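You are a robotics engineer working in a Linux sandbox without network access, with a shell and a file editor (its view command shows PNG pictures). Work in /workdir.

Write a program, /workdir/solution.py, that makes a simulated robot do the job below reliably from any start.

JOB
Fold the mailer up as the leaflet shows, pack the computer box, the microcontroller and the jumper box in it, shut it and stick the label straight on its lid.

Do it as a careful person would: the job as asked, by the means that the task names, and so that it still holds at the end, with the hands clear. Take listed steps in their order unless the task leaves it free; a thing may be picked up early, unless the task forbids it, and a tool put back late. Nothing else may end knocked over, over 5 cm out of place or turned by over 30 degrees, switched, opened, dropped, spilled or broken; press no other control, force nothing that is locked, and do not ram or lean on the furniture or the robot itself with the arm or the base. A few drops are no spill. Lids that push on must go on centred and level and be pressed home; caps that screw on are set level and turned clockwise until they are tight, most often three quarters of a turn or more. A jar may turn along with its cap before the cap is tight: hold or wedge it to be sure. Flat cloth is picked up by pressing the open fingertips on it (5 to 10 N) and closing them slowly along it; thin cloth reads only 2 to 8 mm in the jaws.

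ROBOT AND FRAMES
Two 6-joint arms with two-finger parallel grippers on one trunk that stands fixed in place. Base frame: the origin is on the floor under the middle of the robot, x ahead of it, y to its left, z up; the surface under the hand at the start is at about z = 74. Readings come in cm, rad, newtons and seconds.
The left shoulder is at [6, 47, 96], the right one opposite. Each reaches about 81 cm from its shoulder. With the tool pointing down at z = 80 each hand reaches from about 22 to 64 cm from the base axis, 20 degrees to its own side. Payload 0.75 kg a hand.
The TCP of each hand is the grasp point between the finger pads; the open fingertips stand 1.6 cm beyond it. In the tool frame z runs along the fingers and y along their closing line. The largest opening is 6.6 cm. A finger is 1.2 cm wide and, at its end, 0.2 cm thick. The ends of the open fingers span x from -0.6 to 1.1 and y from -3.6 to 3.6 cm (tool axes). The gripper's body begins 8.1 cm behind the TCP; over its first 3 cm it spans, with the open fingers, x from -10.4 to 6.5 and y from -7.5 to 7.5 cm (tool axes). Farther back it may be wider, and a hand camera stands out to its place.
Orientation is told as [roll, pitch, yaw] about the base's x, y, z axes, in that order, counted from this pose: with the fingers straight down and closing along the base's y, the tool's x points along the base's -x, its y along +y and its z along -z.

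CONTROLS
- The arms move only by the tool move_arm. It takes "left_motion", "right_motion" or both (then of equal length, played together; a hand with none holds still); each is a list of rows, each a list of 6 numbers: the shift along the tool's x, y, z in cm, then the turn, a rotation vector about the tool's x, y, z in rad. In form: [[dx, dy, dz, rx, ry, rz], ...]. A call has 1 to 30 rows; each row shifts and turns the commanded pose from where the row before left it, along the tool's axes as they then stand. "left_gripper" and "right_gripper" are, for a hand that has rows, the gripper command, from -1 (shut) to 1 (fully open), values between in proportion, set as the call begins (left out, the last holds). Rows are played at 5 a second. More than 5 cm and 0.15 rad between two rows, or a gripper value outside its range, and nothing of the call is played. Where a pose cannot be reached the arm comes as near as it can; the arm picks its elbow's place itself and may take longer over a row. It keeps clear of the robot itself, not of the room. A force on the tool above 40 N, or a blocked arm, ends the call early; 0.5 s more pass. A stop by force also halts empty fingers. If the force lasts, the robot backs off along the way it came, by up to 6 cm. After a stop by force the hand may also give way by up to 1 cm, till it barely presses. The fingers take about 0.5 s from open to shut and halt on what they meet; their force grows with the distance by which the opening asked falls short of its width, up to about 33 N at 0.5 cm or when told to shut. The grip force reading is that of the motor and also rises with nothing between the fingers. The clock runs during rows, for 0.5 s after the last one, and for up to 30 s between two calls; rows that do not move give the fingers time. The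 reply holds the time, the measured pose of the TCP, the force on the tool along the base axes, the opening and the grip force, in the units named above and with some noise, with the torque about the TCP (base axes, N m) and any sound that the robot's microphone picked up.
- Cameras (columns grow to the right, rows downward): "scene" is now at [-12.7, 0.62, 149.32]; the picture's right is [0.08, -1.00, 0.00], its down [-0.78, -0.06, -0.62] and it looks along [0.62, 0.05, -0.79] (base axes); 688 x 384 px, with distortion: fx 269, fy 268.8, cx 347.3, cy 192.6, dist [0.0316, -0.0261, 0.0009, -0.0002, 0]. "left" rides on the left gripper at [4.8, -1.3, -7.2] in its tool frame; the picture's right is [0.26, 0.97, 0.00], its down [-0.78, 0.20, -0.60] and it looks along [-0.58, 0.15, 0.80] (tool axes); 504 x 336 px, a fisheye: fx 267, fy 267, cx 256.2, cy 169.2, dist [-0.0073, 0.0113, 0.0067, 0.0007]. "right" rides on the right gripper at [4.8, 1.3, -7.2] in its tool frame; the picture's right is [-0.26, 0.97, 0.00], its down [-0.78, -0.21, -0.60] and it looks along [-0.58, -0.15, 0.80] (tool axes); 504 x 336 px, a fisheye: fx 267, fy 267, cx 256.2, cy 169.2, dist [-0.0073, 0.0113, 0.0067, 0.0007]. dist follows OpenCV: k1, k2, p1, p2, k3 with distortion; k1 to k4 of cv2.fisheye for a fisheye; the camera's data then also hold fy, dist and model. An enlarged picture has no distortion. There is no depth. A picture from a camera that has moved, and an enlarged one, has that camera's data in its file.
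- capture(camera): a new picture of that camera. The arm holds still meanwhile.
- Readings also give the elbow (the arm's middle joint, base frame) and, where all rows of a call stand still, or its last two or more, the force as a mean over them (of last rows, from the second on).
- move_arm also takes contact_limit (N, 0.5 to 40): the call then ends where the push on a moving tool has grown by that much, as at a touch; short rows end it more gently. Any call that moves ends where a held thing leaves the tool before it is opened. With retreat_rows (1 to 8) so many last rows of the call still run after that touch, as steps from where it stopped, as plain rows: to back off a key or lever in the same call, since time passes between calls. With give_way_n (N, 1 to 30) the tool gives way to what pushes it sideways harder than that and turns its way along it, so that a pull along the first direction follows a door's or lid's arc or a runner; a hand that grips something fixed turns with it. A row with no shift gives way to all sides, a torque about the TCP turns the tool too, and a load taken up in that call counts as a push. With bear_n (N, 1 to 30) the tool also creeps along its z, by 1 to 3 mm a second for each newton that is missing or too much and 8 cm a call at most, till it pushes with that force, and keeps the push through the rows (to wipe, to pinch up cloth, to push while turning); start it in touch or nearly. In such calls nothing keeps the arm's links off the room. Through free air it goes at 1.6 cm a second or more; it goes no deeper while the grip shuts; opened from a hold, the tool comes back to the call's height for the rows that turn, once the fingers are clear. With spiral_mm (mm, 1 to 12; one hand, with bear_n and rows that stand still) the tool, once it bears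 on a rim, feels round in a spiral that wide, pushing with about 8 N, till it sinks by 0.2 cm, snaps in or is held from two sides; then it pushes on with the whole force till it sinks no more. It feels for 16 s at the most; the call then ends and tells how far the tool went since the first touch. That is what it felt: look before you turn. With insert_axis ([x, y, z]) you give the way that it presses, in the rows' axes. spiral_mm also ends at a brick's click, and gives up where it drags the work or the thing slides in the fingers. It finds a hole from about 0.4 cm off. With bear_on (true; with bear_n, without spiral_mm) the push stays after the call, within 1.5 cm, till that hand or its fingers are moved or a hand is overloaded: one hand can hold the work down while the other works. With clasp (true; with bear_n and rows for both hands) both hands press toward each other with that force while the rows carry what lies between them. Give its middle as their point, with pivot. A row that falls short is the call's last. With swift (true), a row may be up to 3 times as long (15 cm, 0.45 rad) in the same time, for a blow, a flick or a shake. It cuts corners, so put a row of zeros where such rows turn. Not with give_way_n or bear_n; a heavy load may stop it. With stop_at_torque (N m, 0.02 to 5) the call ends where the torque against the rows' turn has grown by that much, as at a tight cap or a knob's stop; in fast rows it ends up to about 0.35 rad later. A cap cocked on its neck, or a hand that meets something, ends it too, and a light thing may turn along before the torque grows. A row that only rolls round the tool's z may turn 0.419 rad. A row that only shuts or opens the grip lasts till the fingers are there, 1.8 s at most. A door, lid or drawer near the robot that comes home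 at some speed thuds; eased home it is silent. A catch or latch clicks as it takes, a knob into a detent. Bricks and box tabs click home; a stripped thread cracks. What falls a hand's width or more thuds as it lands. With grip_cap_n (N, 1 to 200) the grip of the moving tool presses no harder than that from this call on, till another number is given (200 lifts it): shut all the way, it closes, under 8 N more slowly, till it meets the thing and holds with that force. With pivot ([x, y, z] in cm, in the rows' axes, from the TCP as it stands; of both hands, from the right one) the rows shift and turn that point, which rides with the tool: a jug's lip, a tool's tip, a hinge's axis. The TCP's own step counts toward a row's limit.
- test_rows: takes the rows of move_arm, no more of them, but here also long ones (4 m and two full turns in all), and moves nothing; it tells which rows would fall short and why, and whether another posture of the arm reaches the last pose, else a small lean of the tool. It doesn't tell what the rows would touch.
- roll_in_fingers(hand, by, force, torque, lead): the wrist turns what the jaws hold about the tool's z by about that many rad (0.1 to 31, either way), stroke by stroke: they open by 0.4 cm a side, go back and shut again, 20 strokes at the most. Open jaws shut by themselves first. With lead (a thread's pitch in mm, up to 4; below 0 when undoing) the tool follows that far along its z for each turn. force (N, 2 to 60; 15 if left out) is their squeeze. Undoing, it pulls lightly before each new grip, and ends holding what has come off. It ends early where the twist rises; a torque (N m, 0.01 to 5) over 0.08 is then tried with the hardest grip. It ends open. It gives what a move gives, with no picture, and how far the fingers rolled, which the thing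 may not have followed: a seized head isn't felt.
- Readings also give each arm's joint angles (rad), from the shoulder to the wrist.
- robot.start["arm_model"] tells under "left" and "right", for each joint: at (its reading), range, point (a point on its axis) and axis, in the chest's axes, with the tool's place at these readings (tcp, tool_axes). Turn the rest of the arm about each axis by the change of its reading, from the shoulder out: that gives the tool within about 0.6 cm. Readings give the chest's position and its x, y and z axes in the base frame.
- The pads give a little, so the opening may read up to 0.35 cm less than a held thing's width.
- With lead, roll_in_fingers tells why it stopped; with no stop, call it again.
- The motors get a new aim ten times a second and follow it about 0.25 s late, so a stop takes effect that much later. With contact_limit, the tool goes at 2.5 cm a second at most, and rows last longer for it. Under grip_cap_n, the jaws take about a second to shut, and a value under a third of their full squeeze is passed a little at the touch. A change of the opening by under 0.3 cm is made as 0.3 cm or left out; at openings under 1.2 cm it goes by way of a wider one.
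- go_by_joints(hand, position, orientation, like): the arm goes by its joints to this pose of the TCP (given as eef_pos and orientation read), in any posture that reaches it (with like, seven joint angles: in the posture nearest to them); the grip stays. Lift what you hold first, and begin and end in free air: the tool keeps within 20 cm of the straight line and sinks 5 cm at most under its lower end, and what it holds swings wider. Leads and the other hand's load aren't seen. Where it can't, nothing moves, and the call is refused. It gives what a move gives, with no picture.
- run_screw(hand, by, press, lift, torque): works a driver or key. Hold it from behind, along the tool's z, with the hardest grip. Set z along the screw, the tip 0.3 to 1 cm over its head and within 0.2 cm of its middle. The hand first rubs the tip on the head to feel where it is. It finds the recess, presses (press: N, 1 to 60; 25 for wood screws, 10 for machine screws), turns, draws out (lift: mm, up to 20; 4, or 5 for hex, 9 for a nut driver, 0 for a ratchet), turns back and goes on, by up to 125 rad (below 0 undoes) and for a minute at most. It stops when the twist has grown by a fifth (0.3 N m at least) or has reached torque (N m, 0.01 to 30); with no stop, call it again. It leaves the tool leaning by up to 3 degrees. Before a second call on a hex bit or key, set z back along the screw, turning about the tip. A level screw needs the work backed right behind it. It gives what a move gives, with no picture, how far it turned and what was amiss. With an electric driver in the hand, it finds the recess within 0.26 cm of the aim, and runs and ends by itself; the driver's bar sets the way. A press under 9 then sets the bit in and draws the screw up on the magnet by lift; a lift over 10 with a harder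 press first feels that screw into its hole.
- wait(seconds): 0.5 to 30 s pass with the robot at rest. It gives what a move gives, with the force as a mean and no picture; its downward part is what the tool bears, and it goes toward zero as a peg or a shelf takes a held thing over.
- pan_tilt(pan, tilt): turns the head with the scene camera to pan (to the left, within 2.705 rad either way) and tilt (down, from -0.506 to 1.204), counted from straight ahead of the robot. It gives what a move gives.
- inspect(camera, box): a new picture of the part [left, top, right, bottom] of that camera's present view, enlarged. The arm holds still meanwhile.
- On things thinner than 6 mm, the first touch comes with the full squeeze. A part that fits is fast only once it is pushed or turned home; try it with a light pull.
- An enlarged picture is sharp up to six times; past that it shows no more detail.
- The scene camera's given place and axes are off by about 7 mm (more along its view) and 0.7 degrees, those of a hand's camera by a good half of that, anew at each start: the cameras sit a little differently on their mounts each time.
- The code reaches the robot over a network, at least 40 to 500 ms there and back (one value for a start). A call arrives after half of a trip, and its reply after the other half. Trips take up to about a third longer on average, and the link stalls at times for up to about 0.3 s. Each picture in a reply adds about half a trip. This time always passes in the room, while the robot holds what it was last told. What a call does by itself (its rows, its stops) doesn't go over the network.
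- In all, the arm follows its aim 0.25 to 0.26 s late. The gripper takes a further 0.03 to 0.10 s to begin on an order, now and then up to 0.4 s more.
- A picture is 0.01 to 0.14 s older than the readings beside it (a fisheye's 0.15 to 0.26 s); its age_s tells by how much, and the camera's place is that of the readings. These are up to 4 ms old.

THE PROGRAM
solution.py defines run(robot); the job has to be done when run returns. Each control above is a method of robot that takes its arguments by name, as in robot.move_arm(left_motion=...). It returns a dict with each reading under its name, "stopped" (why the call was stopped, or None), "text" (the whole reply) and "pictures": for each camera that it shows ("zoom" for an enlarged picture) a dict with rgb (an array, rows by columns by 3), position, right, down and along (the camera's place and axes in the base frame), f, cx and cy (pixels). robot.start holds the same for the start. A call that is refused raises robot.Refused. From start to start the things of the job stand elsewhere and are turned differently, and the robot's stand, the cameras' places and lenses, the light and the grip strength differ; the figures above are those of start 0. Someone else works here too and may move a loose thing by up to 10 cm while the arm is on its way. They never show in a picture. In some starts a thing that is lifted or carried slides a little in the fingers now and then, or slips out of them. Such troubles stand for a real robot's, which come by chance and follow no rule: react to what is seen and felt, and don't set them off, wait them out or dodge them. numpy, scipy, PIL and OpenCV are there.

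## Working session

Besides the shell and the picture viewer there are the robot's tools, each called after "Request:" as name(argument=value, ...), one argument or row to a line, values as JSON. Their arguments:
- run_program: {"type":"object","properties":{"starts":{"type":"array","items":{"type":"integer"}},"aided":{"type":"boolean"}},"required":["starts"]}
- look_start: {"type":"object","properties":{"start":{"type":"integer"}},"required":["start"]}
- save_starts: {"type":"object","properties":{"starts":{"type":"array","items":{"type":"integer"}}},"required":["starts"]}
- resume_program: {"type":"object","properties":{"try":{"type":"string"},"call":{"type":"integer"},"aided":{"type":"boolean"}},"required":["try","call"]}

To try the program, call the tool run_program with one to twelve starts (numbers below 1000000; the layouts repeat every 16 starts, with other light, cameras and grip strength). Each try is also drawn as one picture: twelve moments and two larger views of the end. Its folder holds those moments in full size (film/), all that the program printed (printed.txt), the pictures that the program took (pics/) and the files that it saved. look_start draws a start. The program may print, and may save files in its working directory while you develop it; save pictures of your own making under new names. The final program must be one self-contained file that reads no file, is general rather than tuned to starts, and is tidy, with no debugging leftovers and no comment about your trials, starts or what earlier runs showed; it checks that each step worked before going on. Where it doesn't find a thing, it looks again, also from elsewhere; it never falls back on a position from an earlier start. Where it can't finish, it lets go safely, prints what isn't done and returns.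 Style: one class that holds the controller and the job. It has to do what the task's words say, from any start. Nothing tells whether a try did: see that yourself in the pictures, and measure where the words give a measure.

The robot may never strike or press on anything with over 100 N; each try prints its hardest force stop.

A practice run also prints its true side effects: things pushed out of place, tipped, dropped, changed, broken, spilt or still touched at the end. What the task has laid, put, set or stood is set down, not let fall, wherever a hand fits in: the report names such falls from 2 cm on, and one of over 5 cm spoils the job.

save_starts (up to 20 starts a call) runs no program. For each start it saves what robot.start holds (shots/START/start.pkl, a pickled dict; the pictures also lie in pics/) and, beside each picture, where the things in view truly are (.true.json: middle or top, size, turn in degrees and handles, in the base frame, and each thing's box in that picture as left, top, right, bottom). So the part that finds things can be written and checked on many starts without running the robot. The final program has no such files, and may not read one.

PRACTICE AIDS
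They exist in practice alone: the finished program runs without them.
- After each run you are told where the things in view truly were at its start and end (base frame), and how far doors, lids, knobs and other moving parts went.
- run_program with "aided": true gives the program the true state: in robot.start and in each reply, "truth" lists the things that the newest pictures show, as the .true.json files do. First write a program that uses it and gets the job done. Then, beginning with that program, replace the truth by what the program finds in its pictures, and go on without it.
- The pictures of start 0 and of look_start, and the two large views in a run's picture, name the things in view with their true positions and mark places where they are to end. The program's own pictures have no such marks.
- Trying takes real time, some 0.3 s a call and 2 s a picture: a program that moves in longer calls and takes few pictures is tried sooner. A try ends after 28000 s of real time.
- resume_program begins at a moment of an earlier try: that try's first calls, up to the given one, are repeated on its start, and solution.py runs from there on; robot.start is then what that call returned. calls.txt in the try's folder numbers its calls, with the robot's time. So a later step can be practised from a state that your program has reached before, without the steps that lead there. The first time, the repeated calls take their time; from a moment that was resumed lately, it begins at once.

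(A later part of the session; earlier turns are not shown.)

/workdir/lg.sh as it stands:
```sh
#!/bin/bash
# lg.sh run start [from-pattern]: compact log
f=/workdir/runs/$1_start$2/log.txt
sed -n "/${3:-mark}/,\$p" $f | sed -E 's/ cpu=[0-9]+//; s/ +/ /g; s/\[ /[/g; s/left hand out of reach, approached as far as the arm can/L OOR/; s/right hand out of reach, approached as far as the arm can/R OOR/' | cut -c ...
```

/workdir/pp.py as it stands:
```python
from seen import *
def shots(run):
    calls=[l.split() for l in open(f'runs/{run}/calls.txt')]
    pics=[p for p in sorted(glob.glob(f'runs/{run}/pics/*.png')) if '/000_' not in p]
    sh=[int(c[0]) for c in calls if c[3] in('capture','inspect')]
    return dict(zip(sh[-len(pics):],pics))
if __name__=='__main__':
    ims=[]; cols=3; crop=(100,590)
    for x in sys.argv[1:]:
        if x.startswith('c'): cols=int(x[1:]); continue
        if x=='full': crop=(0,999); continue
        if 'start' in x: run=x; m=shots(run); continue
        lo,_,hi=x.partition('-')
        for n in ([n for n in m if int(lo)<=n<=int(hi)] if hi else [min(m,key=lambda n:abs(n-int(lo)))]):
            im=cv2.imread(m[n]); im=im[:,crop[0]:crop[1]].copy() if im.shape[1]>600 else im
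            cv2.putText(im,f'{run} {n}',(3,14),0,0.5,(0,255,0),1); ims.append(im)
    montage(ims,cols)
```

View /workdir/tmp/b.png

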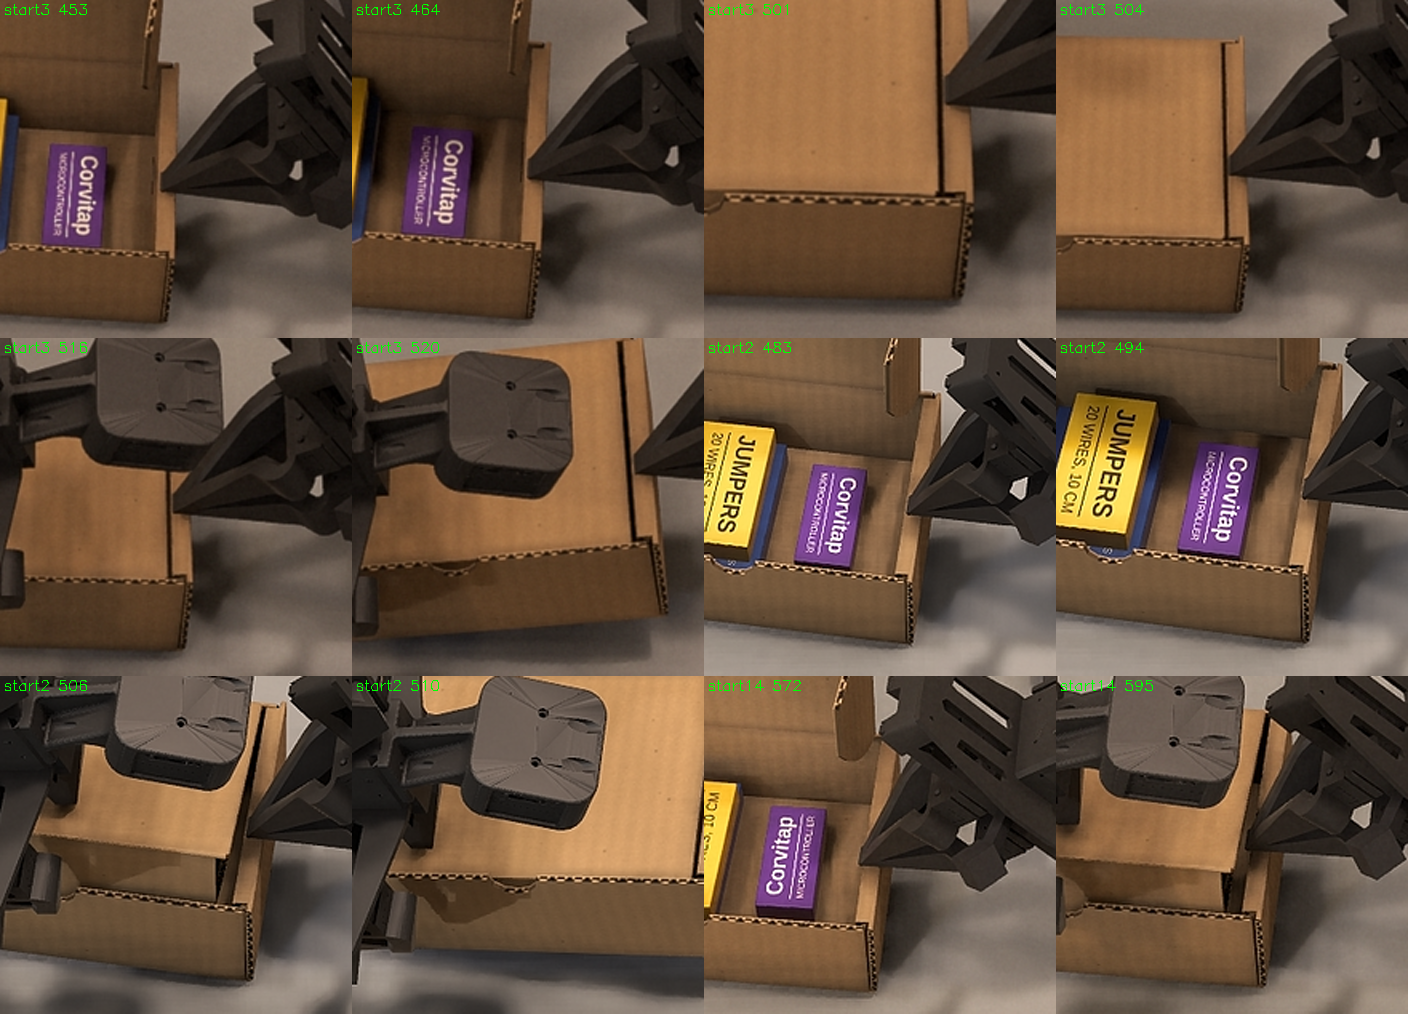

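```bash
cd /workdir; cat src/c_see.py src/d_survey.py
```

```text
    # ---- pictures ----

    @staticmethod
    def camera(picture):
        return dict(rgb=picture['rgb'], maps={}, position=vec(*picture['position']), fisheye=picture.get('model') == 'fisheye',
                    axes=np.c_[picture['right'], picture['down'], picture['along']], dist=list(picture.get('dist', [0] * 5)),
                    focus=vec(picture['f'], picture.get('fy', picture['f'])), centre=vec(picture['cx'], picture['cy']))

    def corrected(self, h, q, cam, offset, mount):
        """A hand's camera, moved from where it is read to where the joint offsets and its mount truly put it."""
        (p, R, _, _), (p2, R2, _, _) = self.forward(h, q), self.forward(h, q + offset)
        cam = shifted(cam, np.r_[R @ mount[:3], R @ mount[3:]])
        return shifted(cam, np.r_[p2 - p, rotvec(R2 @ R.T)], p)

    def hand_view(self, h):
        cam = self.camera(self.call('capture', camera=NAME[h])['pictures'][NAME[h]])
        return self.corrected(h, self.joints(h) - self.offset[h], cam, self.offset[h], self.mount[h])

    def aim_head(self, pan, tilt):
        self.call('pan_tilt', pan=pan, tilt=tilt)
        self.scene = self.camera(self.call('capture', camera='scene')['pictures']['scene'])

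    def wide_view(self):
        return shifted(self.camera(self.call('capture', camera='scene')['pictures']['scene']), self.scene_error)

    def scene_view(self, points, margin=0):
        """An enlarged scene picture that holds all these points, with a margin round them."""
        points = np.concatenate([points + vec(x, y, 0) * margin for x in (-1, 1) for y in (-1, 1)])
        pixels, size = project(self.scene, points), vec(*self.scene['rgb'].shape[1::-1])
        half = size / 2 * np.clip((np.ptp(pixels, axis=0) / size).max(), 1 / 6, 1)
        middle = np.clip((pixels.min(0) + pixels.max(0)) / 2, half, size - half)
        box = [int(v) for v in np.r_[middle - half, middle + half]]
        return shifted(self.camera(self.call('inspect', camera='scene', box=box)['pictures']['zoom']), self.scene_error)

    @staticmethod
    def tint(cam, kind):
        """How much of a thing's colour each pixel has, and which pixels are too bright to show a hand."""
        maps = cam['maps']
        if not maps:
            maps['rgb'] = cv2.GaussianBlur(cam['rgb'].astype(np.float32), (0, 0), 0.8)
            maps['light'] = maps['rgb'].sum(2)
            maps['lit'] = (maps['light'] > 0.3 * np.percentile(maps['light'], 75)).astype(np.float32)
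        if kind == 'label':
            return cv2.morphologyEx(maps['rgb'].min(2), cv2.MORPH_CLOSE, np.ones((5, 5))) / 400, np.ones_like(maps['lit'])
        if kind not in maps:
            maps[kind] = maps['rgb'] @ np.float32(TINTS[kind][0]) / (maps['light'] + 30)
        return maps[kind], maps['lit']

    def edges(self, cam, kind, pixels, across, reach):
        """Where a colour ends on lines across an expected edge: the pixels, which were found and which were in plain view."""
        tint, lit = self.tint(cam, kind)
        steps = np.arange(-round(reach) - 3, round(reach) + 3.1, 0.5)
        line = pixels[:, None] + across[:, None] * steps[:, None]
        value, lit = sample(tint, line), sample(lit, line) > 0.5
        drop = (value[:, :-8] + value[:, 2:-6] - value[:, 6:-2] - value[:, 8:]) / 2 * lit[:, 8:] * lit[:, :-8]
        best, inside = drop.argmax(1), ((pixels > 4) & (pixels < vec(*tint.shape[::-1]) - 4)).all(1)
        found = inside & (drop.max(1) > 0.04) & (best > 0) & (best < drop.shape[1] - 1)
        return pixels + across * steps[best + 4][:, None], found, inside & lit.all(1)

    @staticmethod
    def silhouette(cam, parts, step):
        """Points on the outline that convex parts have together, as weights on their corners; and the outline's direction."""
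        points = np.concatenate(parts)
        seen = (points - cam['position']) @ cam['axes']
        flat, pick, rows, hulls, first = seen[:, :2] / seen[:, 2:], np.eye(len(points)), [], [], 0
        for part in parts:
            hull = first + cv2.convexHull(np.float32(1000 * flat[first:first + len(part)]), returnPoints=False).ravel()
            hulls.append((flat[hull], flat[np.roll(hull, -1)] - flat[hull]))
            first += len(part)
            for a, b in zip(hull, np.roll(hull, -1)):
                count = int(np.linalg.norm(points[a] - points[b]) / step)
                rows += [((1 - t) * pick[a] + t * pick[b], pick[b] - pick[a]) for t in (np.arange(count) + 0.5) / max(count, 1)]
        weights, along = map(np.array, zip(*rows))
        at, out = (weights @ seen)[:, :2] / (weights @ seen)[:, 2:], (along @ flat)[:, ::-1] * [1, -1]
        probe = at + out / (np.linalg.norm(out, axis=1)[:, None] + 1e-9) * 0.4 / seen[:, 2].mean()
        free = np.ones(len(at), bool)
        for start, side in hulls:
            free &= (((probe[:, None] - start) * side[:, ::-1] * [-1, 1]).sum(2) < 0).any(1)
        return weights[free], along[free]

    def fit_shape(self, cam, kind, shape, start, spread, reaches, step=0.4):
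        """Fit the values of which `shape` makes convex parts to where a colour ends; also tells the share of outline that agrees."""
        values = start = np.array(start, float)
        for reach in reaches:
            parts = shape(values)
            weights, along = self.silhouette(cam, parts, step)
            points = np.concatenate(parts)
            scale = cam['focus'][0] / np.linalg.norm(points.mean(0) - cam['position'])
            pixels = project(cam, weights @ points)
            across = (project(cam, (weights + 0.01 * along) @ points) - pixels)[:, ::-1] * [1, -1]
            across /= np.linalg.norm(across, axis=1)[:, None] + 1e-9
            target, found, visible = self.edges(cam, kind, pixels, across, max(2, reach * scale))
            if found.sum() < 12:
                return values, 0
            trust = 1 / (1 + np.maximum(0, (weights @ points)[found, 2] - points[:, 2].min() - RIM) / 4)

            def misses(v):
                off = ((project(cam, weights[found] @ np.concatenate(shape(v))) - target[found]) * across[found]).sum(1)
                return np.r_[trust * off * 10 / scale, (v - start) / spread]

            fit = least_squares(misses, values, loss='cauchy', f_scale=max(1, 3 * reach), x_scale=spread, max_nfev=6)
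            values = fit.x
        return values, (np.abs(fit.fun[:len(trust)]) < 1.8).sum() / max((visible | found).sum(), 0.4 * len(found))

    @staticmethod
    def top_view(cam, image, height):
        """A picture as from straight above, true for what lies at this height over the table."""
        pixels = project(cam, np.c_[GRID.reshape(-1, 2), np.full(GRID[..., 0].size, TABLE + height)])
        inside = ((pixels > 0) & (pixels < image.shape[::-1])).all(1)
        return np.float32(sample(image, pixels) * inside).reshape(GRID.shape[:2])

    @staticmethod
    def search(vote, outline, yaws, rim):
        """Where in a top view of votes from -1 to 1 a shape lies best: its score and its place (x, y, yaw)."""
        half, best = int(2 * np.linalg.norm(outline, axis=1).max()) + rim, (0, None)
        vote = cv2.copyMakeBorder(np.float32(vote), half, half, half, half, cv2.BORDER_CONSTANT)
        for yaw in yaws:
            points = (outline @ about('z', yaw)[:2, :2].T * 2 + half)[:, ::-1].round().astype(np.int32)
            inside = cv2.fillPoly(np.zeros((2 * half + 1,) * 2, np.float32), [points], 1)
            shape = 2 * inside - cv2.dilate(inside, np.ones((2 * rim + 1,) * 2))
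            score = cv2.matchTemplate(vote, shape, cv2.TM_CCORR) / np.abs(shape).sum()
            if score.max() > best[0]:
                best = score.max(), vec(*GRID[np.unravel_index(score.argmax(), score.shape)], yaw)
        return best

    @staticmethod
    def outline_samples(step=0.6):
        """Points along the flat blank's outline and the outward normals there."""
        points, normals = [], []
        for a, b in zip(OUTLINE, OUTLINE[1:]):
            length, along = np.linalg.norm(b - a), unit(b - a + 1e-9)
            for d in np.linspace(0.4, length - 0.4, max(0, int((length - 0.4) / step))):
                points.append((*(a + along * d), CARD))
                normals.append((-along[1], along[0], 0))
        return np.array(points), np.array(normals)

    def match_outline(self, cam, place, reach):
        """Find where the card ends beside each point of the blank's outline: (points, pixels, pixel normals)."""
        points, normals = self.outline_samples()
        normals = normals @ about('z', place[2]).T
        points[((cam['position'] - self.to_world(points, place)) * normals).sum(1) > 0, 2] = 0
        world = self.to_world(points, place)
        pixels = project(cam, world)
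        across = (project(cam, world + 0.1 * np.cross(normals, [0, 0, 1])) - pixels)[:, ::-1] * [-1, 1]
        across /= np.linalg.norm(across, axis=1)[:, None] + 1e-9
        across *= np.sign(((project(cam, world + 0.1 * normals) - pixels) * across).sum(1))[:, None]
        pixels, found, _ = self.edges(cam, 'card', pixels, across, reach)
        return points[found], pixels[found], across[found]

    def outline_misses(self, cam, place, matches):
        points, pixels, across = matches
        return ((project(cam, self.to_world(points, place)) - pixels) * across).sum(1)

    def search_blank(self, cam):
        """The flat blank's rough place, from its shape in a top view of the table."""
        brown, lit = (self.top_view(cam, image, 0) for image in self.tint(cam, 'card'))
        light, (x, y) = self.top_view(cam, cam['maps']['light'], 0), GRID.transpose(2, 0, 1)
        lit *= light > 0.5 * np.percentile(light[(np.abs(y) < 55) & (x > 0)], 70)
        grey, card = np.percentile(brown[(lit > 0) & (np.abs(y) < 30) & (x > 0) & (x < 60)], [20, 80])
        score, place = self.search(np.clip(2 * (brown - grey) / (card - grey) - 1, -1, 1) * lit, OUTLINE, range(-45, 46, 3), 4)
        self.card_levels = grey, card
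        return place if score > 0.4 else None

    def fit_blank(self, cam, place):
        """The flat blank's exact place near a rough one, or None."""
        for reach in (14, 7, 3, 3):
            matches = self.match_outline(cam, place, reach)
            if len(matches[0]) < 40:
                return None
            fit = least_squares(lambda p: self.outline_misses(cam, p, matches), place, loss='cauchy', f_scale=reach / 3)
            place = fit.x
        return place if (np.abs(fit.fun) < 2).sum() > 70 else None

    def fit_camera(self, cam):
        """Outline matches in a picture from a camera whose pose is known only to some degrees."""
        brown, lit = self.tint(cam, 'card')
        turns = np.radians(np.mgrid[-9:10:3, -9:10:3, -9:10:3].reshape(3, -1).T)
        points, normals = self.outline_samples(1.5)
        inner, outer = (self.to_world(points + side * normals) for side in (-0.9, 0.9))

        def contrast(turn):
            moved = shifted(cam, np.r_[0, 0, 0, turn])
            a, b = project(moved, inner), project(moved, outer)
            return (np.clip(sample(brown, a) - sample(brown, b), -0.1, 0.1) * sample(lit, a) * sample(lit, b)).sum()

        tries = []
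        for turn in sorted(turns, key=contrast)[-3:]:
            change = np.r_[0, 0, 0, turn]
            for reach in (20, 10, 5, 3):
                matches = self.match_outline(shifted(cam, change), self.place, reach)
                fit = least_squares(lambda c: np.r_[self.outline_misses(shifted(cam, c), self.place, matches), c[:3] / 2, c[3:] * 7],
                                    change, loss='cauchy', f_scale=max(0.7, reach / 5), x_scale=[1, 1, 1, .03, .03, .03], max_nfev=8)
                change = fit.x
            tries.append(tuple(part[np.abs(fit.fun[:-6]) < 2] for part in matches))
        return max(tries, key=lambda matches: len(matches[0]))

    def solve_calibration(self, scene, shots):
        """Fit joint offsets, camera mounts and the blank's place to all pictures. Returns the share of points that fit."""
        spread = np.r_[[0.04] * 6, [0.3] * 3, [0.006] * 3]
        spread = np.r_[spread, spread, [0.5] * 3, [0.008] * 3, 3, 3, 5]
        start = np.r_[np.zeros(30), self.place]

        def cameras(z):
            arm = {LEFT: z[:12], RIGHT: z[12:24]}
            return [shifted(scene, z[24:30])] + [self.corrected(h, q, cam, arm[h][:6], arm[h][6:]) for h, q, cam in shots]

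        def misses(z):
            parts = [self.outline_misses(cam, z[30:], found) for cam, found in zip(cameras(z), matches)]
            return np.concatenate(parts + [2 * (z - start) / spread])

        matches = [self.match_outline(scene, self.place, 4)] + [self.fit_camera(cam) for _, _, cam in shots]
        z = least_squares(misses, start, loss='soft_l1', f_scale=3, x_scale=spread, max_nfev=12).x
        matches = [self.match_outline(cam, z[30:], 5) for cam in cameras(z)]
        fit = least_squares(misses, z, loss='soft_l1', x_scale=spread, max_nfev=8)
        z = fit.x
        for h, part in ((LEFT, z[:12]), (RIGHT, z[12:24])):
            self.goal[h] = self.goal[h][0] + part[:6] - self.offset[h], self.goal[h][1]
            self.offset[h], self.mount[h] = part[:6], part[6:]
        self.scene_error, self.place = z[24:30], z[30:]
        return min((np.abs(self.outline_misses(cam, self.place, found)) < 2.5).sum() / max(len(found[0]), 70)
                   for cam, found in zip(cameras(z), matches))

    # ---- getting to know the scene ----

    def blank_view(self, place):
        corners = [(x, y, 0) for x in (-14, 31) for y in (-25, 25)]
        return self.scene_view(self.to_world(corners, place))

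    def find_blank(self):
        """The flat blank's place and an enlarged picture of it."""
        for pan, tilt in ((0, 0.9), (0.25, 0.8), (-0.25, 1.0)):
            self.aim_head(pan, tilt)
            rough = self.search_blank(shifted(self.scene, self.scene_error))
            if rough is not None:
                view = self.blank_view(rough)
                place = self.fit_blank(view, rough)
                if place is not None:
                    return place, view
        raise Setback('the flat mailer was not found')

    def calibrate(self):
        """Look at the flat blank from several postures and work out where hands and cameras truly are."""
        views = [((0, 13, 14), 0, 0, 0), ((0, 18, 12), -95, 45, -90), ((2, 18, 12), -95, 45, 0), ((4, 14, 14), -90, 15, 90),
                 ((2, 15, 13), -60, 25, 0), ((2, 15, 14), -15, 30, 0)]
        for _ in range(3):
            for h in NAME:
                self.jump(h, vec(30, 30 * h, 100), DOWN)
            self.scene_error = np.zeros(6)
            self.place, scene = self.find_blank()
            middle, shots = vec(max(self.place[0], 32), np.clip(self.place[1], -8, 8), TABLE), []
            for point, azimuth, tilt, roll in views:
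                axes = {h: lean(azimuth * h, tilt, roll * h) for h in NAME}
                targets = {h: self.posture(h, middle + vec(1, h, 1) * point - axes[h] @ TIP, axes[h]) for h in NAME}
                targets = {h: [q] for h, q in targets.items() if q is not None}
                self.swing(targets, rest=1)
                for h in targets:
                    picture = self.call('capture', camera=NAME[h])['pictures'][NAME[h]]
                    shots.append((h, self.joints(h) - self.offset[h], self.camera(picture)))
            if self.solve_calibration(scene, shots) > 0.7:
                return
        raise Setback('the hands could not be calibrated on the blank')

    def find_strip(self):
        """How far the free part of the table reaches: right to the mat, left to the card frames and ahead to the leaflet."""
        cam, (x, y) = self.wide_view(), GRID.transpose(2, 0, 1)
        known = np.zeros(x.shape, np.uint8)
        for outline in [self.to_world(np.c_[OUTLINE, 0 * OUTLINE[:, 0]])] + [corners(*thing)[:4] for thing in self.things.items()]:
            cv2.fillPoly(known, [np.int32(2 * (outline[:, :2] - GRID[0, 0]))[:, ::-1]], 1)
        open_table = (self.top_view(cam, self.tint(cam, 'card')[1], 0) > 0.9) & (cv2.dilate(known, np.ones((7, 7))) == 0)
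        beside, ahead = open_table & (x > 28) & (x < 53), open_table & (x > 52) & (np.abs(y - self.things['label'][1] - 28) < 15)
        green = self.top_view(cam, self.tint(cam, 'mat')[0], 0.6) > TINTS['mat'][1]
        brown = self.top_view(cam, self.tint(cam, 'card')[0], 1.5) > 0.3 * self.card_levels[0] + 0.7 * self.card_levels[1]
        light = self.top_view(cam, cam['maps']['light'], 0)
        white = light > 1.18 * np.percentile(light[ahead & (x < 60)], 80)
        right = y[0, ((green & beside).sum(0) > 6) & (y[0] < self.place[1] - 15)]
        left = y[0, ((brown & beside).sum(0) > 4) & (y[0] > self.place[1] + 15)]
        back = x[((white & ahead).sum(1) > 8) & (x[:, 0] > self.things['label'][0] + 20), 0]
        self.strip = right.max(initial=-99) + 0.5, left.min(initial=99) - 0.5, back.min(initial=75) - 0.5

    def fit_thing(self, cam, name, pose, reaches=(1.2, 0.6, 0.3, 0.2)):
        """A thing's exact pose near a rough one, or None."""
        values, share = self.fit_shape(cam, name, lambda v: [corners(name, vec(v[0], v[1], pose[2], v[2]))],
                                       pose[[0, 1, 3]], vec(2, 2, 20), reaches, 0.25)
        return vec(values[0], values[1], pose[2], values[2]) if share > 0.55 else None

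    def search_thing(self, cam, name, height):
        """A thing's rough pose on the free part of the table, or None."""
        tint, lit = (self.top_view(cam, image, height + SIZES[name][2] * 0.7) for image in self.tint(cam, name))
        x, y = GRID.transpose(2, 0, 1)
        allowed = (x > 19) & (x < 74) & (y > self.strip[0] - 6) & (y < self.strip[1] + 12)
        if name == 'label':
            allowed &= (x < 60) & (y < self.place[1] - 10)
            vote = np.interp(tint, np.percentile(tint[allowed], [10, 99.5]), [-1, 1])
        else:
            vote = np.clip((tint - TINTS[name][1]) / 0.04, -1, 1) * lit
            vote[self.top_view(cam, self.tint(cam, 'mat')[0], 0.6) > 0.09 + 0.05 * (name == 'jumper box')] = -1
        yaws = range(-130, -49, 5) if name == 'label' else range(-90, 90, 9)
        score, place = self.search(np.where(allowed, vote, -1), corners(name, np.zeros(4))[:4, :2], yaws, 2)
        return vec(place[0], place[1], TABLE + height, place[2]) if score > (0.47 if name == 'label' else 0.3) else None

    def views(self):
        """Pictures of the table: from the head with the hands out of its way, then from each hand."""
        for out in (37, 45):
            for h in NAME:
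                self.park(h, out)
            yield self.wide_view()
        for h in NAME:
            self.travel(h, (vec(38, self.place[1] + 19 * h, TABLE + 27), lean(0, 25, 180)), 6.6)
            yield self.hand_view(h)
            self.park(h)

    def find(self, name):
        """Find one of the goods, or the label and with it its feeder."""
        for cam in self.views():
            pose = self.search_thing(cam, name, SIZES['feeder'][2] if name == 'label' else 0)
            if pose is not None:
                pose = self.fit_thing(cam if cam['fisheye'] else self.scene_view(corners(name, pose), 4), name, pose)
            if pose is not None:
                self.things[name] = pose
                if name == 'label':
                    self.things['feeder'] = vec(pose[0] - 6 * sind(pose[3]), pose[1] + 6 * cosd(pose[3]), TABLE, pose[3] + 90)
                return pose
        raise Setback(f'the {name} was not found')

    def overlap(self, cam, vote, place, angles, slack=0):
        """How well the mailer's shape covers what looks like card when shifted by up to `slack` cells, and that shift."""
        mask = np.zeros(vote.shape, np.float32)
        for slab in slabs(angles):
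            hull = cv2.convexHull(np.int32(4 * project(cam, self.to_world(slab, place)) - 6))
            cv2.fillConvexPoly(mask, hull, 1, shift=4)
        shape = 1.5 * mask - 0.5 * cv2.dilate(mask, np.ones((7, 7)))
        score = cv2.matchTemplate(cv2.copyMakeBorder(vote, *[slack] * 4, cv2.BORDER_CONSTANT), shape, cv2.TM_CCORR)
        return score.max(), 4 * (vec(*np.unravel_index(score.argmax(), score.shape)[::-1]) - slack)

    def fit_mailer(self, cam, doubtful):
        """The part-folded mailer's place and crease angles in a picture, and the share of its outline that agrees."""
        (brown, lit), (grey, card) = self.tint(cam, 'card'), self.card_levels
        vote = np.float32(np.clip(4 * (brown - grey) / (card - grey) - 2, -1, 1) * lit)
        vote, place, angles = cv2.resize(vote, None, fx=0.25, fy=0.25, interpolation=cv2.INTER_AREA), self.place, dict(self.angles)
        for turns in (range(-24, 25, 4), range(-3, 4, 2)):
            tries = [(*self.overlap(cam, vote, place + (0, 0, turn), angles, 24), turn) for turn in turns]
            _, shift, turn = max(tries, key=lambda found: found[0])
            origin, *ends = project(cam, self.to_world((0, 0, 3), place) + np.eye(3)[[2, 0, 1]] * [1, 1, 0])
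            place = place + (*np.linalg.solve((ends - origin).T, shift), turn)
            for panel, (low, high) in doubtful.items():
                angles[panel] = max(np.linspace(low, high, 1 + int((high - low) / 5)), key=lambda angle: self.overlap(
                    cam, vote, place, {**angles, panel: angle})[0] - 0.05 * abs(angle - self.angles.get(panel, 0)))
        upright = [panel for panel in (('wall', BACK), ('wall', FRONT)) if angles.get(panel, 0) > 50]
        fluted = [panel for panel in FLUTED if ('wall', FRONT) in upright and panel in {('wall', FRONT), *doubtful}]
        tall = ['lid'] if self.is_locked(LEFT) and self.is_locked(RIGHT) else upright[:1]
        loose = [panel for panel in dict.fromkeys([*doubtful, *tall]) if panel not in fluted]

        def shape(v):
            return [self.to_world(slab, v[:3]) for slab in slabs({**angles, **dict(zip(loose, v[3:]))})]

        if ('wall', FRONT) in upright:
            angles['wall', FRONT] = max(angles['wall', FRONT], 75)
        values, share = self.fit_shape(cam, 'card', shape, [*place, *(angles.get(panel, 0) for panel in loose)],
                                       vec(2, 2, 8, *[3] * len(loose)), (1.2, 0.6, 0.3), 0.6)
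        angles.update(zip(loose, values[3:]))
        for panel in fluted:
            tries = range(50, 101) if panel[0] == 'wall' else range(-40, 115, 2)
            score, angle = max((self.fluting(cam, values[:3], {**angles, panel: a}, panel), a) for a in tries)
            angles[panel] = angle if score > 0.05 else self.angles.get(panel, 0)
        return values[:3], angles, share

    def fluting(self, cam, place, angles, panel):
        """How plainly the dashes of cut corrugated card show where a panel's upper edge would lie."""
        edge = np.array(FLUTED[panel])
        line = np.concatenate([np.linspace(a, b, int(10 * np.linalg.norm(b - a))) for a, b in zip(edge, edge[1:])])
        points = self.to_world(folded(panel, np.c_[line, np.full(len(line), CARD / 2)], angles), place)
        light = np.array([sample(cam['maps']['light'], project(cam, points + (shift, 0, 0))) for shift in (-0.08, 0, 0.08)])
        return np.minimum(np.abs(light[:, 4:] - light[:, :-4]) / (light[:, 4:] + light[:, :-4] + 60), 0.12).mean(1).max()

    def is_locked(self, h):
        return self.angles.get(('top', h), 0) > 75

    def locate(self, doubtful=None):
        """See where the mailer is now. Creases named with a range of angles are looked for all over that range."""
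        for margin in (3, 11, 4, 16, 4):
            view = self.scene_view(self.to_world(np.concatenate(slabs(self.angles))), margin)
            place, angles, share = self.fit_mailer(view, doubtful or {})
            moved = np.linalg.norm(place[:2] - self.place[:2])
            if share > 0.4 or margin > 10:
                self.place = place
            if share > 0.55 and margin < 10 and moved < 4:
                self.angles = angles
                return
        raise Setback('the mailer was lost from sight')
```

```bash
cd /workdir; cat src/e_place.py src/g_pack.py src/i_label.py; for s in 0 1 2 3 5 7 8 10 12 13 14 15; do ./lg.sh 078 $s 'mark' 130 | grep -E 'setback:|NOTE' | grep -v -E 'click|roll_side' | sed "s/^/$s: /" | head -8; done
```

```text
    # ---- making room ----

    def choose_work_place(self):
        """Where the flat mailer leaves the hands room between the feeder, the frames and the robot."""
        x, y = self.things['label'][:2]
        self.work_place = vec(np.interp(x, [42, 47], [33.4, 34.2]), np.clip(min(y + 27.5, self.strip[1] - 25.3), -6, 12.5), -6)

    @staticmethod
    def distances(outlines):
        """A top view that tells each cell's distance from the nearest of these outlines."""
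        free = np.ones(GRID.shape[:2], np.uint8)
        for outline in outlines:
            cv2.fillPoly(free, [np.int32(np.round(2 * (outline[:, :2] - GRID[0, 0])))[:, ::-1]], 0)
        return cv2.distanceTransform(free, cv2.DIST_L2, 5) / 2

    def wanted_place(self):
        """The work place, adjusted to the left hand's reach and to the room that the mailer takes up at present."""
        x, y, yaw = self.work_place
        if not self.angles.get(('wall', BACK)):
            return vec(min(33.1, self.strip[2] - 29.8), max(y, -3.5), yaw)
        if self.is_locked(RIGHT) and len(self.packed) < len(ITEMS):
            return vec(x, np.clip(y, -1, 6.5), yaw)
        return vec(x, max(y, -1) if self.is_locked(LEFT) else y, yaw)

    def parking_spots(self, name, ignored=None, reserved=()):
        """Places for one of the goods out of the way of the folding, the best first; none if it can stay."""
        def gaps(outlines, spots, fingers=0):
            points = np.mgrid[-1:1:9j, -1:1:7j, 0:1].reshape(3, -1).T * vec(*SIZES[name]) / 2
            points = np.r_[points, [(x, side * (SIZES[name][1] / 2 + fingers), 0) for x in (-1, 0, 1) for side in (1, -1)]]
            cells = np.array([2 * ((points @ about('z', spot[3]).T + spot[:3])[:, :2] - GRID[0, 0]) for spot in spots])
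            return sample(self.distances(outlines), cells[..., ::-1]).min(1)

        def field(x0, x1, y0, y1):
            return np.array([(x0, y0, 0), (x1, y0, 0), (x1, y1, 0), (x0, y1, 0)])

        blank, here, (right, left, back) = np.c_[OUTLINE, 0 * OUTLINE[:, 0]], self.things[name], self.strip
        swept = [self.to_world(blank, place) for place in np.linspace(self.place, self.wanted_place(), 5)]
        busy = swept[1:] + [self.to_world(field(*room), self.work_place) for room in HAND_ROOM] + list(reserved)
        if gaps(busy, [here])[0] > 0.3:
            return []
        others = [corners(*thing)[:4] for thing in self.things.items() if thing[0] not in (name, ignored)]
        others += [field(0, 84, -69, max(right, -69)), field(0, self.things['label'][0] + 9, min(left, 69), 69),
                   field(0, 84, min(left + 3, 69), 69), field(0, 22.5, -69, 69), field(back, 84, -69, 69)]
        spots = np.array([(here[0] + x / 2, here[1] + y / 2, TABLE, yaw) for x in range(-24, 29, 1) for y in range(-32, 33, 2)
                          for yaw in (here[3], self.work_place[2], self.work_place[2] - 90 * np.sign(here[1] - self.place[1]))])
        room = np.minimum(np.minimum(gaps(busy + swept[:1], spots), gaps(others, spots, 1.2) + 0.3), 1.3)
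        cost = 0.035 * np.linalg.norm(spots[:, :2] - here[:2], axis=1) + 0.05 * (spots[:, 3] != here[3])
        return [spots[i] for i in np.argsort(cost - room)[:40] if room[i] > 0.2]

    def parking_spot(self, name):
        """Where to put one of the goods, or None. The jumper box also makes way for the computer box."""
        reserved = []
        if name == 'jumper box':
            for spot in self.parking_spots('computer box', name)[:1]:
                reserved.append(corners('computer box', np.r_[0, 0, 0, spot[3]])[:4] * 1.35 + spot[:3])
        spots = (spot + (0, 0, 0, flip) for spot in self.parking_spots(name, reserved=reserved) for flip in (0, 180))
        return next((spot for spot in spots if self.plan_carry(name, spot)), None)

    def slide_mailer(self):
        """Slide the mailer to the work place, one hand pressing on each of its sides; the one that goes farther presses harder."""
        start, end = self.place, self.wanted_place()

        def at(h, hold, place, up=0, force=0):
            point, tilt, away = hold
            R = about('z', (place[2] + end[2]) / 2) @ about('y', away) @ lean(-90 * h, tilt, -90 * h)
            return self.spot(self.to_world(point, place) + up * UP, R, -force * UP)

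        holds, lengths = {}, {}
        for h in NAME:
            options = [((np.clip(32 - start[0] + y * h * sind(start[2]), -3, 4), y * h, CARD + 0.2), tilt, away)
                       for away in (0, 14) for y, tilt in ((19, 14), (11.5, 26))]
            options = [((-0.5, 7.9 * h, RIM + 0.3), 50, 0)] if self.is_locked(h) else options
            holds[h] = options[self.choose(h, [[at(h, hold, start, -1.5), at(h, hold, end)] for hold in options], margin=0.8)]
            lengths[h] = np.linalg.norm(at(h, holds[h], end)[0] - at(h, holds[h], start)[0])
            self.travel(h, at(h, holds[h], start, 4), 0)
        force = {h: 3 + 6 * lengths[h] / max(lengths.values()) for h in NAME}
        self.move({h: [at(h, holds[h], start, *step) for step in ((1, 0), (0, 3), (0, force[h]))] for h in NAME}, speed=5, rest=1)
        ways = {h: [at(h, holds[h], place, 0, force[h]) for place in np.linspace(start, end, 5)[1:]] for h in NAME}
        self.move(ways, speed=4, rest=2)
        lead = dict.fromkeys(NAME, 0)
        for _ in range(3):
            lag = {h: np.clip(ways[h][-1][0] - self.pose(h)[0], -1.2, 1.2) * (1, 1, 0) for h in NAME}
            if np.linalg.norm(list(lag.values()), axis=1).max() < 0.2:
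                break
            lead = {h: lead[h] + lag[h] for h in NAME}
            self.move({h: (ways[h][-1][0] + lead[h], *ways[h][-1][1:]) for h in NAME}, speed=3, rest=2)
        self.move({h: [ways[h][-1], at(h, holds[h], end), at(h, holds[h], end, 4)] for h in NAME})
        self.place = end

    def tow_mailer(self):
        """Pinch the front wall from above and bring the mailer to the work place by it."""
        start, end, angle = self.place, self.wanted_place(), self.angles['wall', FRONT]

        def at(h, place, up=0):
            R = about('z', place[2]) @ about('y', max(angle, 76) - 90) @ lean(-90 * h, 0, 180)
            return self.spot(self.to_world(self.wall_point(FRONT, angle, 3.7, 0, 0), place) - up * R[:, 2], R)

        h = max(NAME, key=lambda h: min(self.clearance(h, [at(h, start, 5), at(h, start), at(h, end)]), 1.5) + h * start[1] / 100)
        self.travel(h, at(h, start, 5), 2.8)
        self.move({h: at(h, start)}, speed=6)
        self.move({h: at(h, start)}, rest=4, grip={h: 0}, grip_cap_n=20)
        self.move({h: [at(h, place, 0.1) for place in np.linspace(start, end, 4)[1:]]}, speed=5, turn=0.3, rest=2)
        self.move({h: at(h, end)}, rest=2, grip={h: 2.8}, grip_cap_n=200)
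        self.move({h: at(h, end, 5)})
        self.place = end

    def settle(self, doubtful=None, slack=1):
        """Take the hands away, look at the mailer and bring it back to the work place if it has strayed."""
        for attempt in range(4):
            for h in NAME:
                self.park(h)
            self.locate(doubtful)
            if attempt == 3 or (np.abs(self.place - self.wanted_place()) < (slack + attempt / 4) * vec(0.9, 1.3, 3)).all():
                return
            if self.angles.get(('wall', FRONT), 0) > 55 and self.angles.get('lid', 0) < 30:
                self.tow_mailer()
            else:
                self.slide_mailer()

    # ---- moving the goods ----

    def plan_carry(self, name, target, side=0):
        """The hand, the half turn and the two tilts with which a thing can be taken and set down at a target, or None."""
        best, source = (-np.inf, None), self.things.pop(name)
        hands = (LEFT, RIGHT) if source[1] > self.place[1] else (RIGHT, LEFT)
        for askew, h, tilt, flip in itertools.product((0, 12, -12, 22, -22), hands, (16, 22, 27), (0, 180)):
            take, put = ([self.holding(name, pose, up, tilt, turn) for up in (0, 7)]
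                         for pose, turn in ((source + (0, 0, 0, flip), askew), (target, side)))
            score = min(self.clearance(h, take, 6.6, True), self.clearance(h, put, SIZES[name][1] + 0.6, True) + 1.5)
            best = max(best, (score - abs(askew) / 20, (h, flip, tilt, askew)), key=lambda option: option[0])
            if best[0] > 1.2 - abs(askew) / 20:
                break
        self.things[name] = source
        return best[1]

    def holding(self, name, pose, up, tilt, side=0, force=0):
        """A waypoint that has a thing between the fingers whose lowest edge is `up` above a pose (x, y, z, yaw)."""
        R = about('z', pose[3]) @ about('x', side) @ lean(0, tilt, 180)
        return self.spot(pose[:3] + (GRIP_HEIGHT + up + abs(sind(side)) * SIZES[name][1] / 2) * UP, R, -force * UP)

    def carry(self, name, target, side=0, height=8):
        """Take a thing by its long sides and set it down at a pose, tipped sideways if the hand needs the room."""
        plan = self.plan_carry(name, target, side)
        if plan is None:
            raise Setback(f'the {name} is out of reach')
        (h, flip, tilt, askew), size, source = plan, vec(*SIZES[name]), self.things.pop(name)

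        def take(up):
            return self.holding(name, source + (0, 0, 0, flip), up, tilt, askew)

        def put(up, force=0):
            return self.holding(name, target, up, tilt, side, force)

        def check():
            if abs(self.width(h) - size[1] + 0.12) > 0.5:
                self.move({h: self.goal_way(h)}, rest=2, grip={h: 6.6}, grip_cap_n=200)
                self.move({h: self.goal_way(h, 6 * UP)})
                raise Setback(f'the {name} is not in the hand')

        self.travel(h, take(5), min(6.6, size[1] + 2))
        source = self.fit_thing(self.hand_view(h), name, source)
        if source is None:
            raise Setback(f'the {name} is no longer where it was')
        self.move({h: [take(2), take(0)]}, speed=6, rest=1)
        self.move({h: take(0)}, rest=4, grip={h: 0}, grip_cap_n=22)
        check()
        self.move({h: take(min(height, 4))}, speed=6, carrying=True)
        check()
        load = np.mgrid[-1:1:5j, -1:1:3j, 0:2:2j].reshape(3, -1).T * size / 2 - GRIP_HEIGHT * UP
        self.travel(h, put(height), load=load @ lean(0, tilt, 180) + TIP)
        check()
        self.move({h: [put(1), put(0.3)]}, speed=5, carrying=True)
        self.move({h: put(0, 1)}, speed=2, rest=1, carrying=True)
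        self.move({h: put(0)}, rest=2, grip={h: size[1] + 0.6}, grip_cap_n=200)
        self.move({h: [put(2), put(height + 1)]}, speed=8)

    def is_packed(self, name):
        """Whether enough of a thing's colour shows in the mailer's opening."""
        rim = self.to_world([(x, y, RIM) for x, y in ((5.5, 8), (-5.5, 8), (-5.5, -8), (5.5, -8))])
        cam = self.scene_view(rim, 3)
        tint, lit = self.tint(cam, name)
        opening = cv2.fillPoly(np.zeros(tint.shape, np.uint8), [np.int32(project(cam, rim))], 1) > 0
        share = ((tint > TINTS[name][1]) * lit)[opening].mean()
        return share * 11 * 16 > 0.3 * SIZES[name][0] * SIZES[name][1]

    # ---- labelling ----

    def label_hold(self, middle, yaw, bend, shift=(0, 0, 0)):
        """A waypoint that has the near right corner of a level label in the jaws, bent up by an angle."""
        (x, y, slant), turn = self.label_grip, about('z', yaw)
        R = turn @ about('x', -bend) @ about('z', -slant) @ lean(90, 90, 90)
        return self.spot(middle + turn @ (vec(x, y, 0) + shift), R, by=vec(0.35, 0, 1.5))

    def peel_label(self):
        """Pinch the label by its free corner and peel it off the feeder from that end."""
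        pose, self.label_grip = self.things.pop('label'), vec(*LABEL_GRIP)

        def at(bend, *shift):
            return self.label_hold(pose[:3], pose[3] + 90, bend, shift or (0, 0, 0))

        self.travel(RIGHT, at(45, -1.5, -3, 3.5), 2.6, bend=-1)
        pose = self.fit_thing(self.hand_view(RIGHT), 'label', pose)
        if pose is None:
            raise Setback('the label is no longer where it was')
        self.move({RIGHT: [at(45, -0.7, -1.2, 1.2), at(45)]}, speed=4, rest=1)
        self.move({RIGHT: at(45)}, rest=4, grip={RIGHT: 0}, grip_cap_n=200)
        self.move({RIGHT: [at(40, 0, 0.1, 1), at(34, 0, 0.5, 2.5), at(30, 0, 1.1, 5)]}, speed=2.5, carrying=True)
        self.move({RIGHT: at(30, -2, 1.5, 9)}, speed=6, carrying=True)

    def see_held_label(self):
        """Measure how the label sits in the jaws. Returns whether it is there."""
        p, R = self.pose(RIGHT)
        pinch, jaws = p + R @ vec(0.35, 0, 1.5), R @ lean(90, 90, 90).T

        def shape(v):
            flat = corners('label', vec(-v[0], -v[1], 0, 90))[:4]
            return [pinch + flat @ (jaws @ about('z', v[2]) @ about('x', -v[3])).T]

        start = np.r_[self.label_grip, 6]
        cam = self.scene_view(shape(start)[0], 3)
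        fits = [self.fit_shape(cam, 'label', shape, start + (0, 0, turn, 0), vec(0.5, 0.5, 10, 3), (1, 0.5, 0.25, 0.2), 0.2)
                for turn in (-12, -4, 4)]
        values, share = max(fits, key=lambda fit: fit[1])
        if share > 0.5:
            self.label_grip = values[:3]
        return share > 0.5

    def lay_label(self):
        """Lay the label on the lid from its free end, press it down and draw the fingers out."""
        def at(*shift):
            return self.label_hold(self.to_world((*LABEL_PLACE, RIM - 0.15)), self.place[2], 30, shift)

        def dabs(*places):
            return [self.way((LABEL_PLACE[0], LABEL_PLACE[1] + y, RIM + z), lean(-90, 25, -90), -force * UP)
                    for y in places for z, force in ((0.8, 0), (0, 5), (0, 5), (0.8, 0))]

        self.travel(RIGHT, at(0, 1.1, 9), bend=-1, load=np.zeros((1, 3)))
        self.move({RIGHT: at(0, 1.1, 6)}, speed=5, rest=2, carrying=True)
        if not self.see_held_label():
            self.move({RIGHT: at(0, -4, 9)}, grip={RIGHT: 2.6})
            raise Setback('the label is not in the hand')
        self.move({RIGHT: at(0, 1.2, 5.6)}, speed=3, rest=2, carrying=True)
        self.move({RIGHT: [at(0, 1.2, 4), at(0, 0.6, 2.4), at(0, 0.15, 0.9)]}, speed=2, rest=1, carrying=True)
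        self.travel(LEFT, (dabs(3.7)[0][0] + 3 * UP, dabs(3.7)[0][1]), 0)
        self.move({LEFT: dabs(3.7, 2.2, 0.7)[:-1]}, speed=3)
        self.move({RIGHT: at(0, 0.15, 0.9)}, grip={RIGHT: 0.8}, rest=2)
        self.move({RIGHT: [at(-0.3, -1.2, 1.2), at(-1, -3, 1.9)]}, speed=2)
        self.move({RIGHT: at(-1, -8, 8)})
        self.move({LEFT: dabs(0.7, -0.8, -2.3, -3.7)[3:]}, speed=3)
        self.move({LEFT: self.goal_way(LEFT, 5 * UP)})

    def label_is_on(self):
        """Whether the label shows flat and straight on the lid."""
        pose = vec(*self.to_world((*LABEL_PLACE, RIM - 0.15)), self.place[2] + 90)
        found = self.fit_thing(self.scene_view(corners('label', pose), 4), 'label', pose)
        return found is not None and abs(found[3] - pose[3]) < 8
0:  NOTE 72 slide_mailer:1025<settle:1064 ['stopped in row 5 (right hand): the force on the tool passed its limit at 40 N (the readin
1:  NOTE 135 travel:513<park:530 ["L OOR: row 11 (row 11: the arm can't take that pose from this posture; short by 0.7 cm and 0.035 r
2: setback: the mailer was lost from sight
2: setback: the mailer was lost from sight
3:  NOTE 475 shut_lid:1422<shut:1630 ['stopped in row 4 (left hand): the held thing left the tool; the commanded pose is now the meas
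3: setback: the lid did not stay shut
3: setback: the mailer was lost from sight
5: setback: a side panel did not come up
5: setback: a side panel did not come up
14:  NOTE 418 travel:513<park:530 ["R OOR: row 16 (row 16: the arm can't take that pose from this posture; short by 0.9 cm and 0.07 ra
14:  NOTE 444 travel:513<carry:1330 ['stopped in row 4 (left hand): the held thing left the tool; the commanded pose is now the measur
14: setback: the computer box is not in the hand
14:  NOTE 458 travel:513<tow_mailer:1045 ["L OOR: row 18 (row 18: the arm would meet the robot's body; short by 0.6 cm and 0.0 rad)"]
14:  NOTE 461 tow_mailer:1046<settle:1062 ["L OOR: row 4 (row 4: the arm would meet the robot's body; short by 0.8 cm and 0.0 rad)"]
14:  NOTE 462 tow_mailer:1047<settle:1062 ["L OOR: row 1 (row 1: the arm would meet the robot's body; short by 2.1 cm and 0.017 rad)"]
14:  NOTE 636 travel:513<park:530 ["R OOR: row 4 (row 4: the arm can't take that pose from this posture; short by 1.5 cm and 0.07 rad)
```

```bash
cd /workdir; ./lg.sh 078 14 'mark 422' 170 | head -24;  python3 pp.py c3 full 078_start14 423-457; sed -n 422,446p runs/078_start14/calls.txt | tr '\n' ';'
```

```text
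== mark 422 pack ('computer box',) t=866.9
 [424] locate [33.9 13. -1.4] err [0. 0.1 -0.4] share 0.68 winL:0/12
 [424-431] tow_mailer 
 [434] locate [33.1 6.4 -6.3] err [-0.1 0.1 -1.3] share 0.69 winL:0/12 winR:0/-17
 [438] computer box scene [50.6 33.6 -4.7] err [0.3 -0.2 -0.7]
 [440] computer box hand [50.6 33.7 -5.2] err [0.3 -0.1 -1.2]
 NOTE 444 travel:513<carry:1330 ['stopped in row 4 (left hand): the held thing left the tool; the commanded pose is now the measured one']
setback: the computer box is not in the hand
 at check:1318 < carry:1331 < _f:1794 < pack:1608
 setback M [26.6, -8.8] -4.0 {}
 [455] locate [26.5 -9.4 -21.7] err [-0.1 -0.6 -17.7] share 0.25 winR:0/-17
 BAD place
 [456] locate [27. -8.7 -4.8] err [0.4 0.1 -0.8] share 0.57 winR:0/-17
 [457] locate [27.3 -8.7 -3.7] err [0.7 0.1 0.3] share 0.60 winR:0/-17
 BAD place
 NOTE 458 travel:513<tow_mailer:1045 ["L OOR: row 18 (row 18: the arm would meet the robot's body; short by 0.6 cm and 0.0 rad)"]
 NOTE 461 tow_mailer:1046<settle:1062 ["L OOR: row 4 (row 4: the arm would meet the robot's body; short by 0.8 cm and 0.0 rad)"]
 NOTE 462 tow_mailer:1047<settle:1062 ["L OOR: row 1 (row 1: the arm would meet the robot's body; short by 2.1 cm and 0.017 rad)"]
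 [457-465] tow_mailer 
 [467] locate [32.9 5.4 -6. ] err [-0.1 0. -1. ] share 0.72 winL:0/12
 [468] packed computer box False (array([12. , 25.5, 0.8]), 4, 0)
 [471] computer box scene [47.7 29.3 -1.9] err [0.2 -0.2 0.1]
 [473] computer box hand [47.7 29.4 -2.4] err [0.2 -0.1 -0.4]
 [471-482] carry computer box [33.5 7.6 74.3 -6. ] 6 
422 866.9 s move_arm;423 871.5 s move_arm;424 871.8 s inspect;425 876.8 s move_arm;426 878.0 s move_arm;427 879.9 s move_arm;428 882.7 s move_arm;429 885.1 s move_arm;430 886.6 s move_arm;431 888.0 s move_arm;432 893.1 s move_arm;433 894.3 s move_arm;434 894.6 s inspect;435 896.4 s move_arm;436 898.0 s move_arm;437 898.4 s capture;438 898.9 s inspect;439 905.0 s move_arm;440 905.4 s capture;441 907.6 s move_arm;442 909.9 s move_arm;443 911.5 s move_arm;444 914.8 s move_arm;445 917.0 s move_arm;446 918.9 s move_arm;
```

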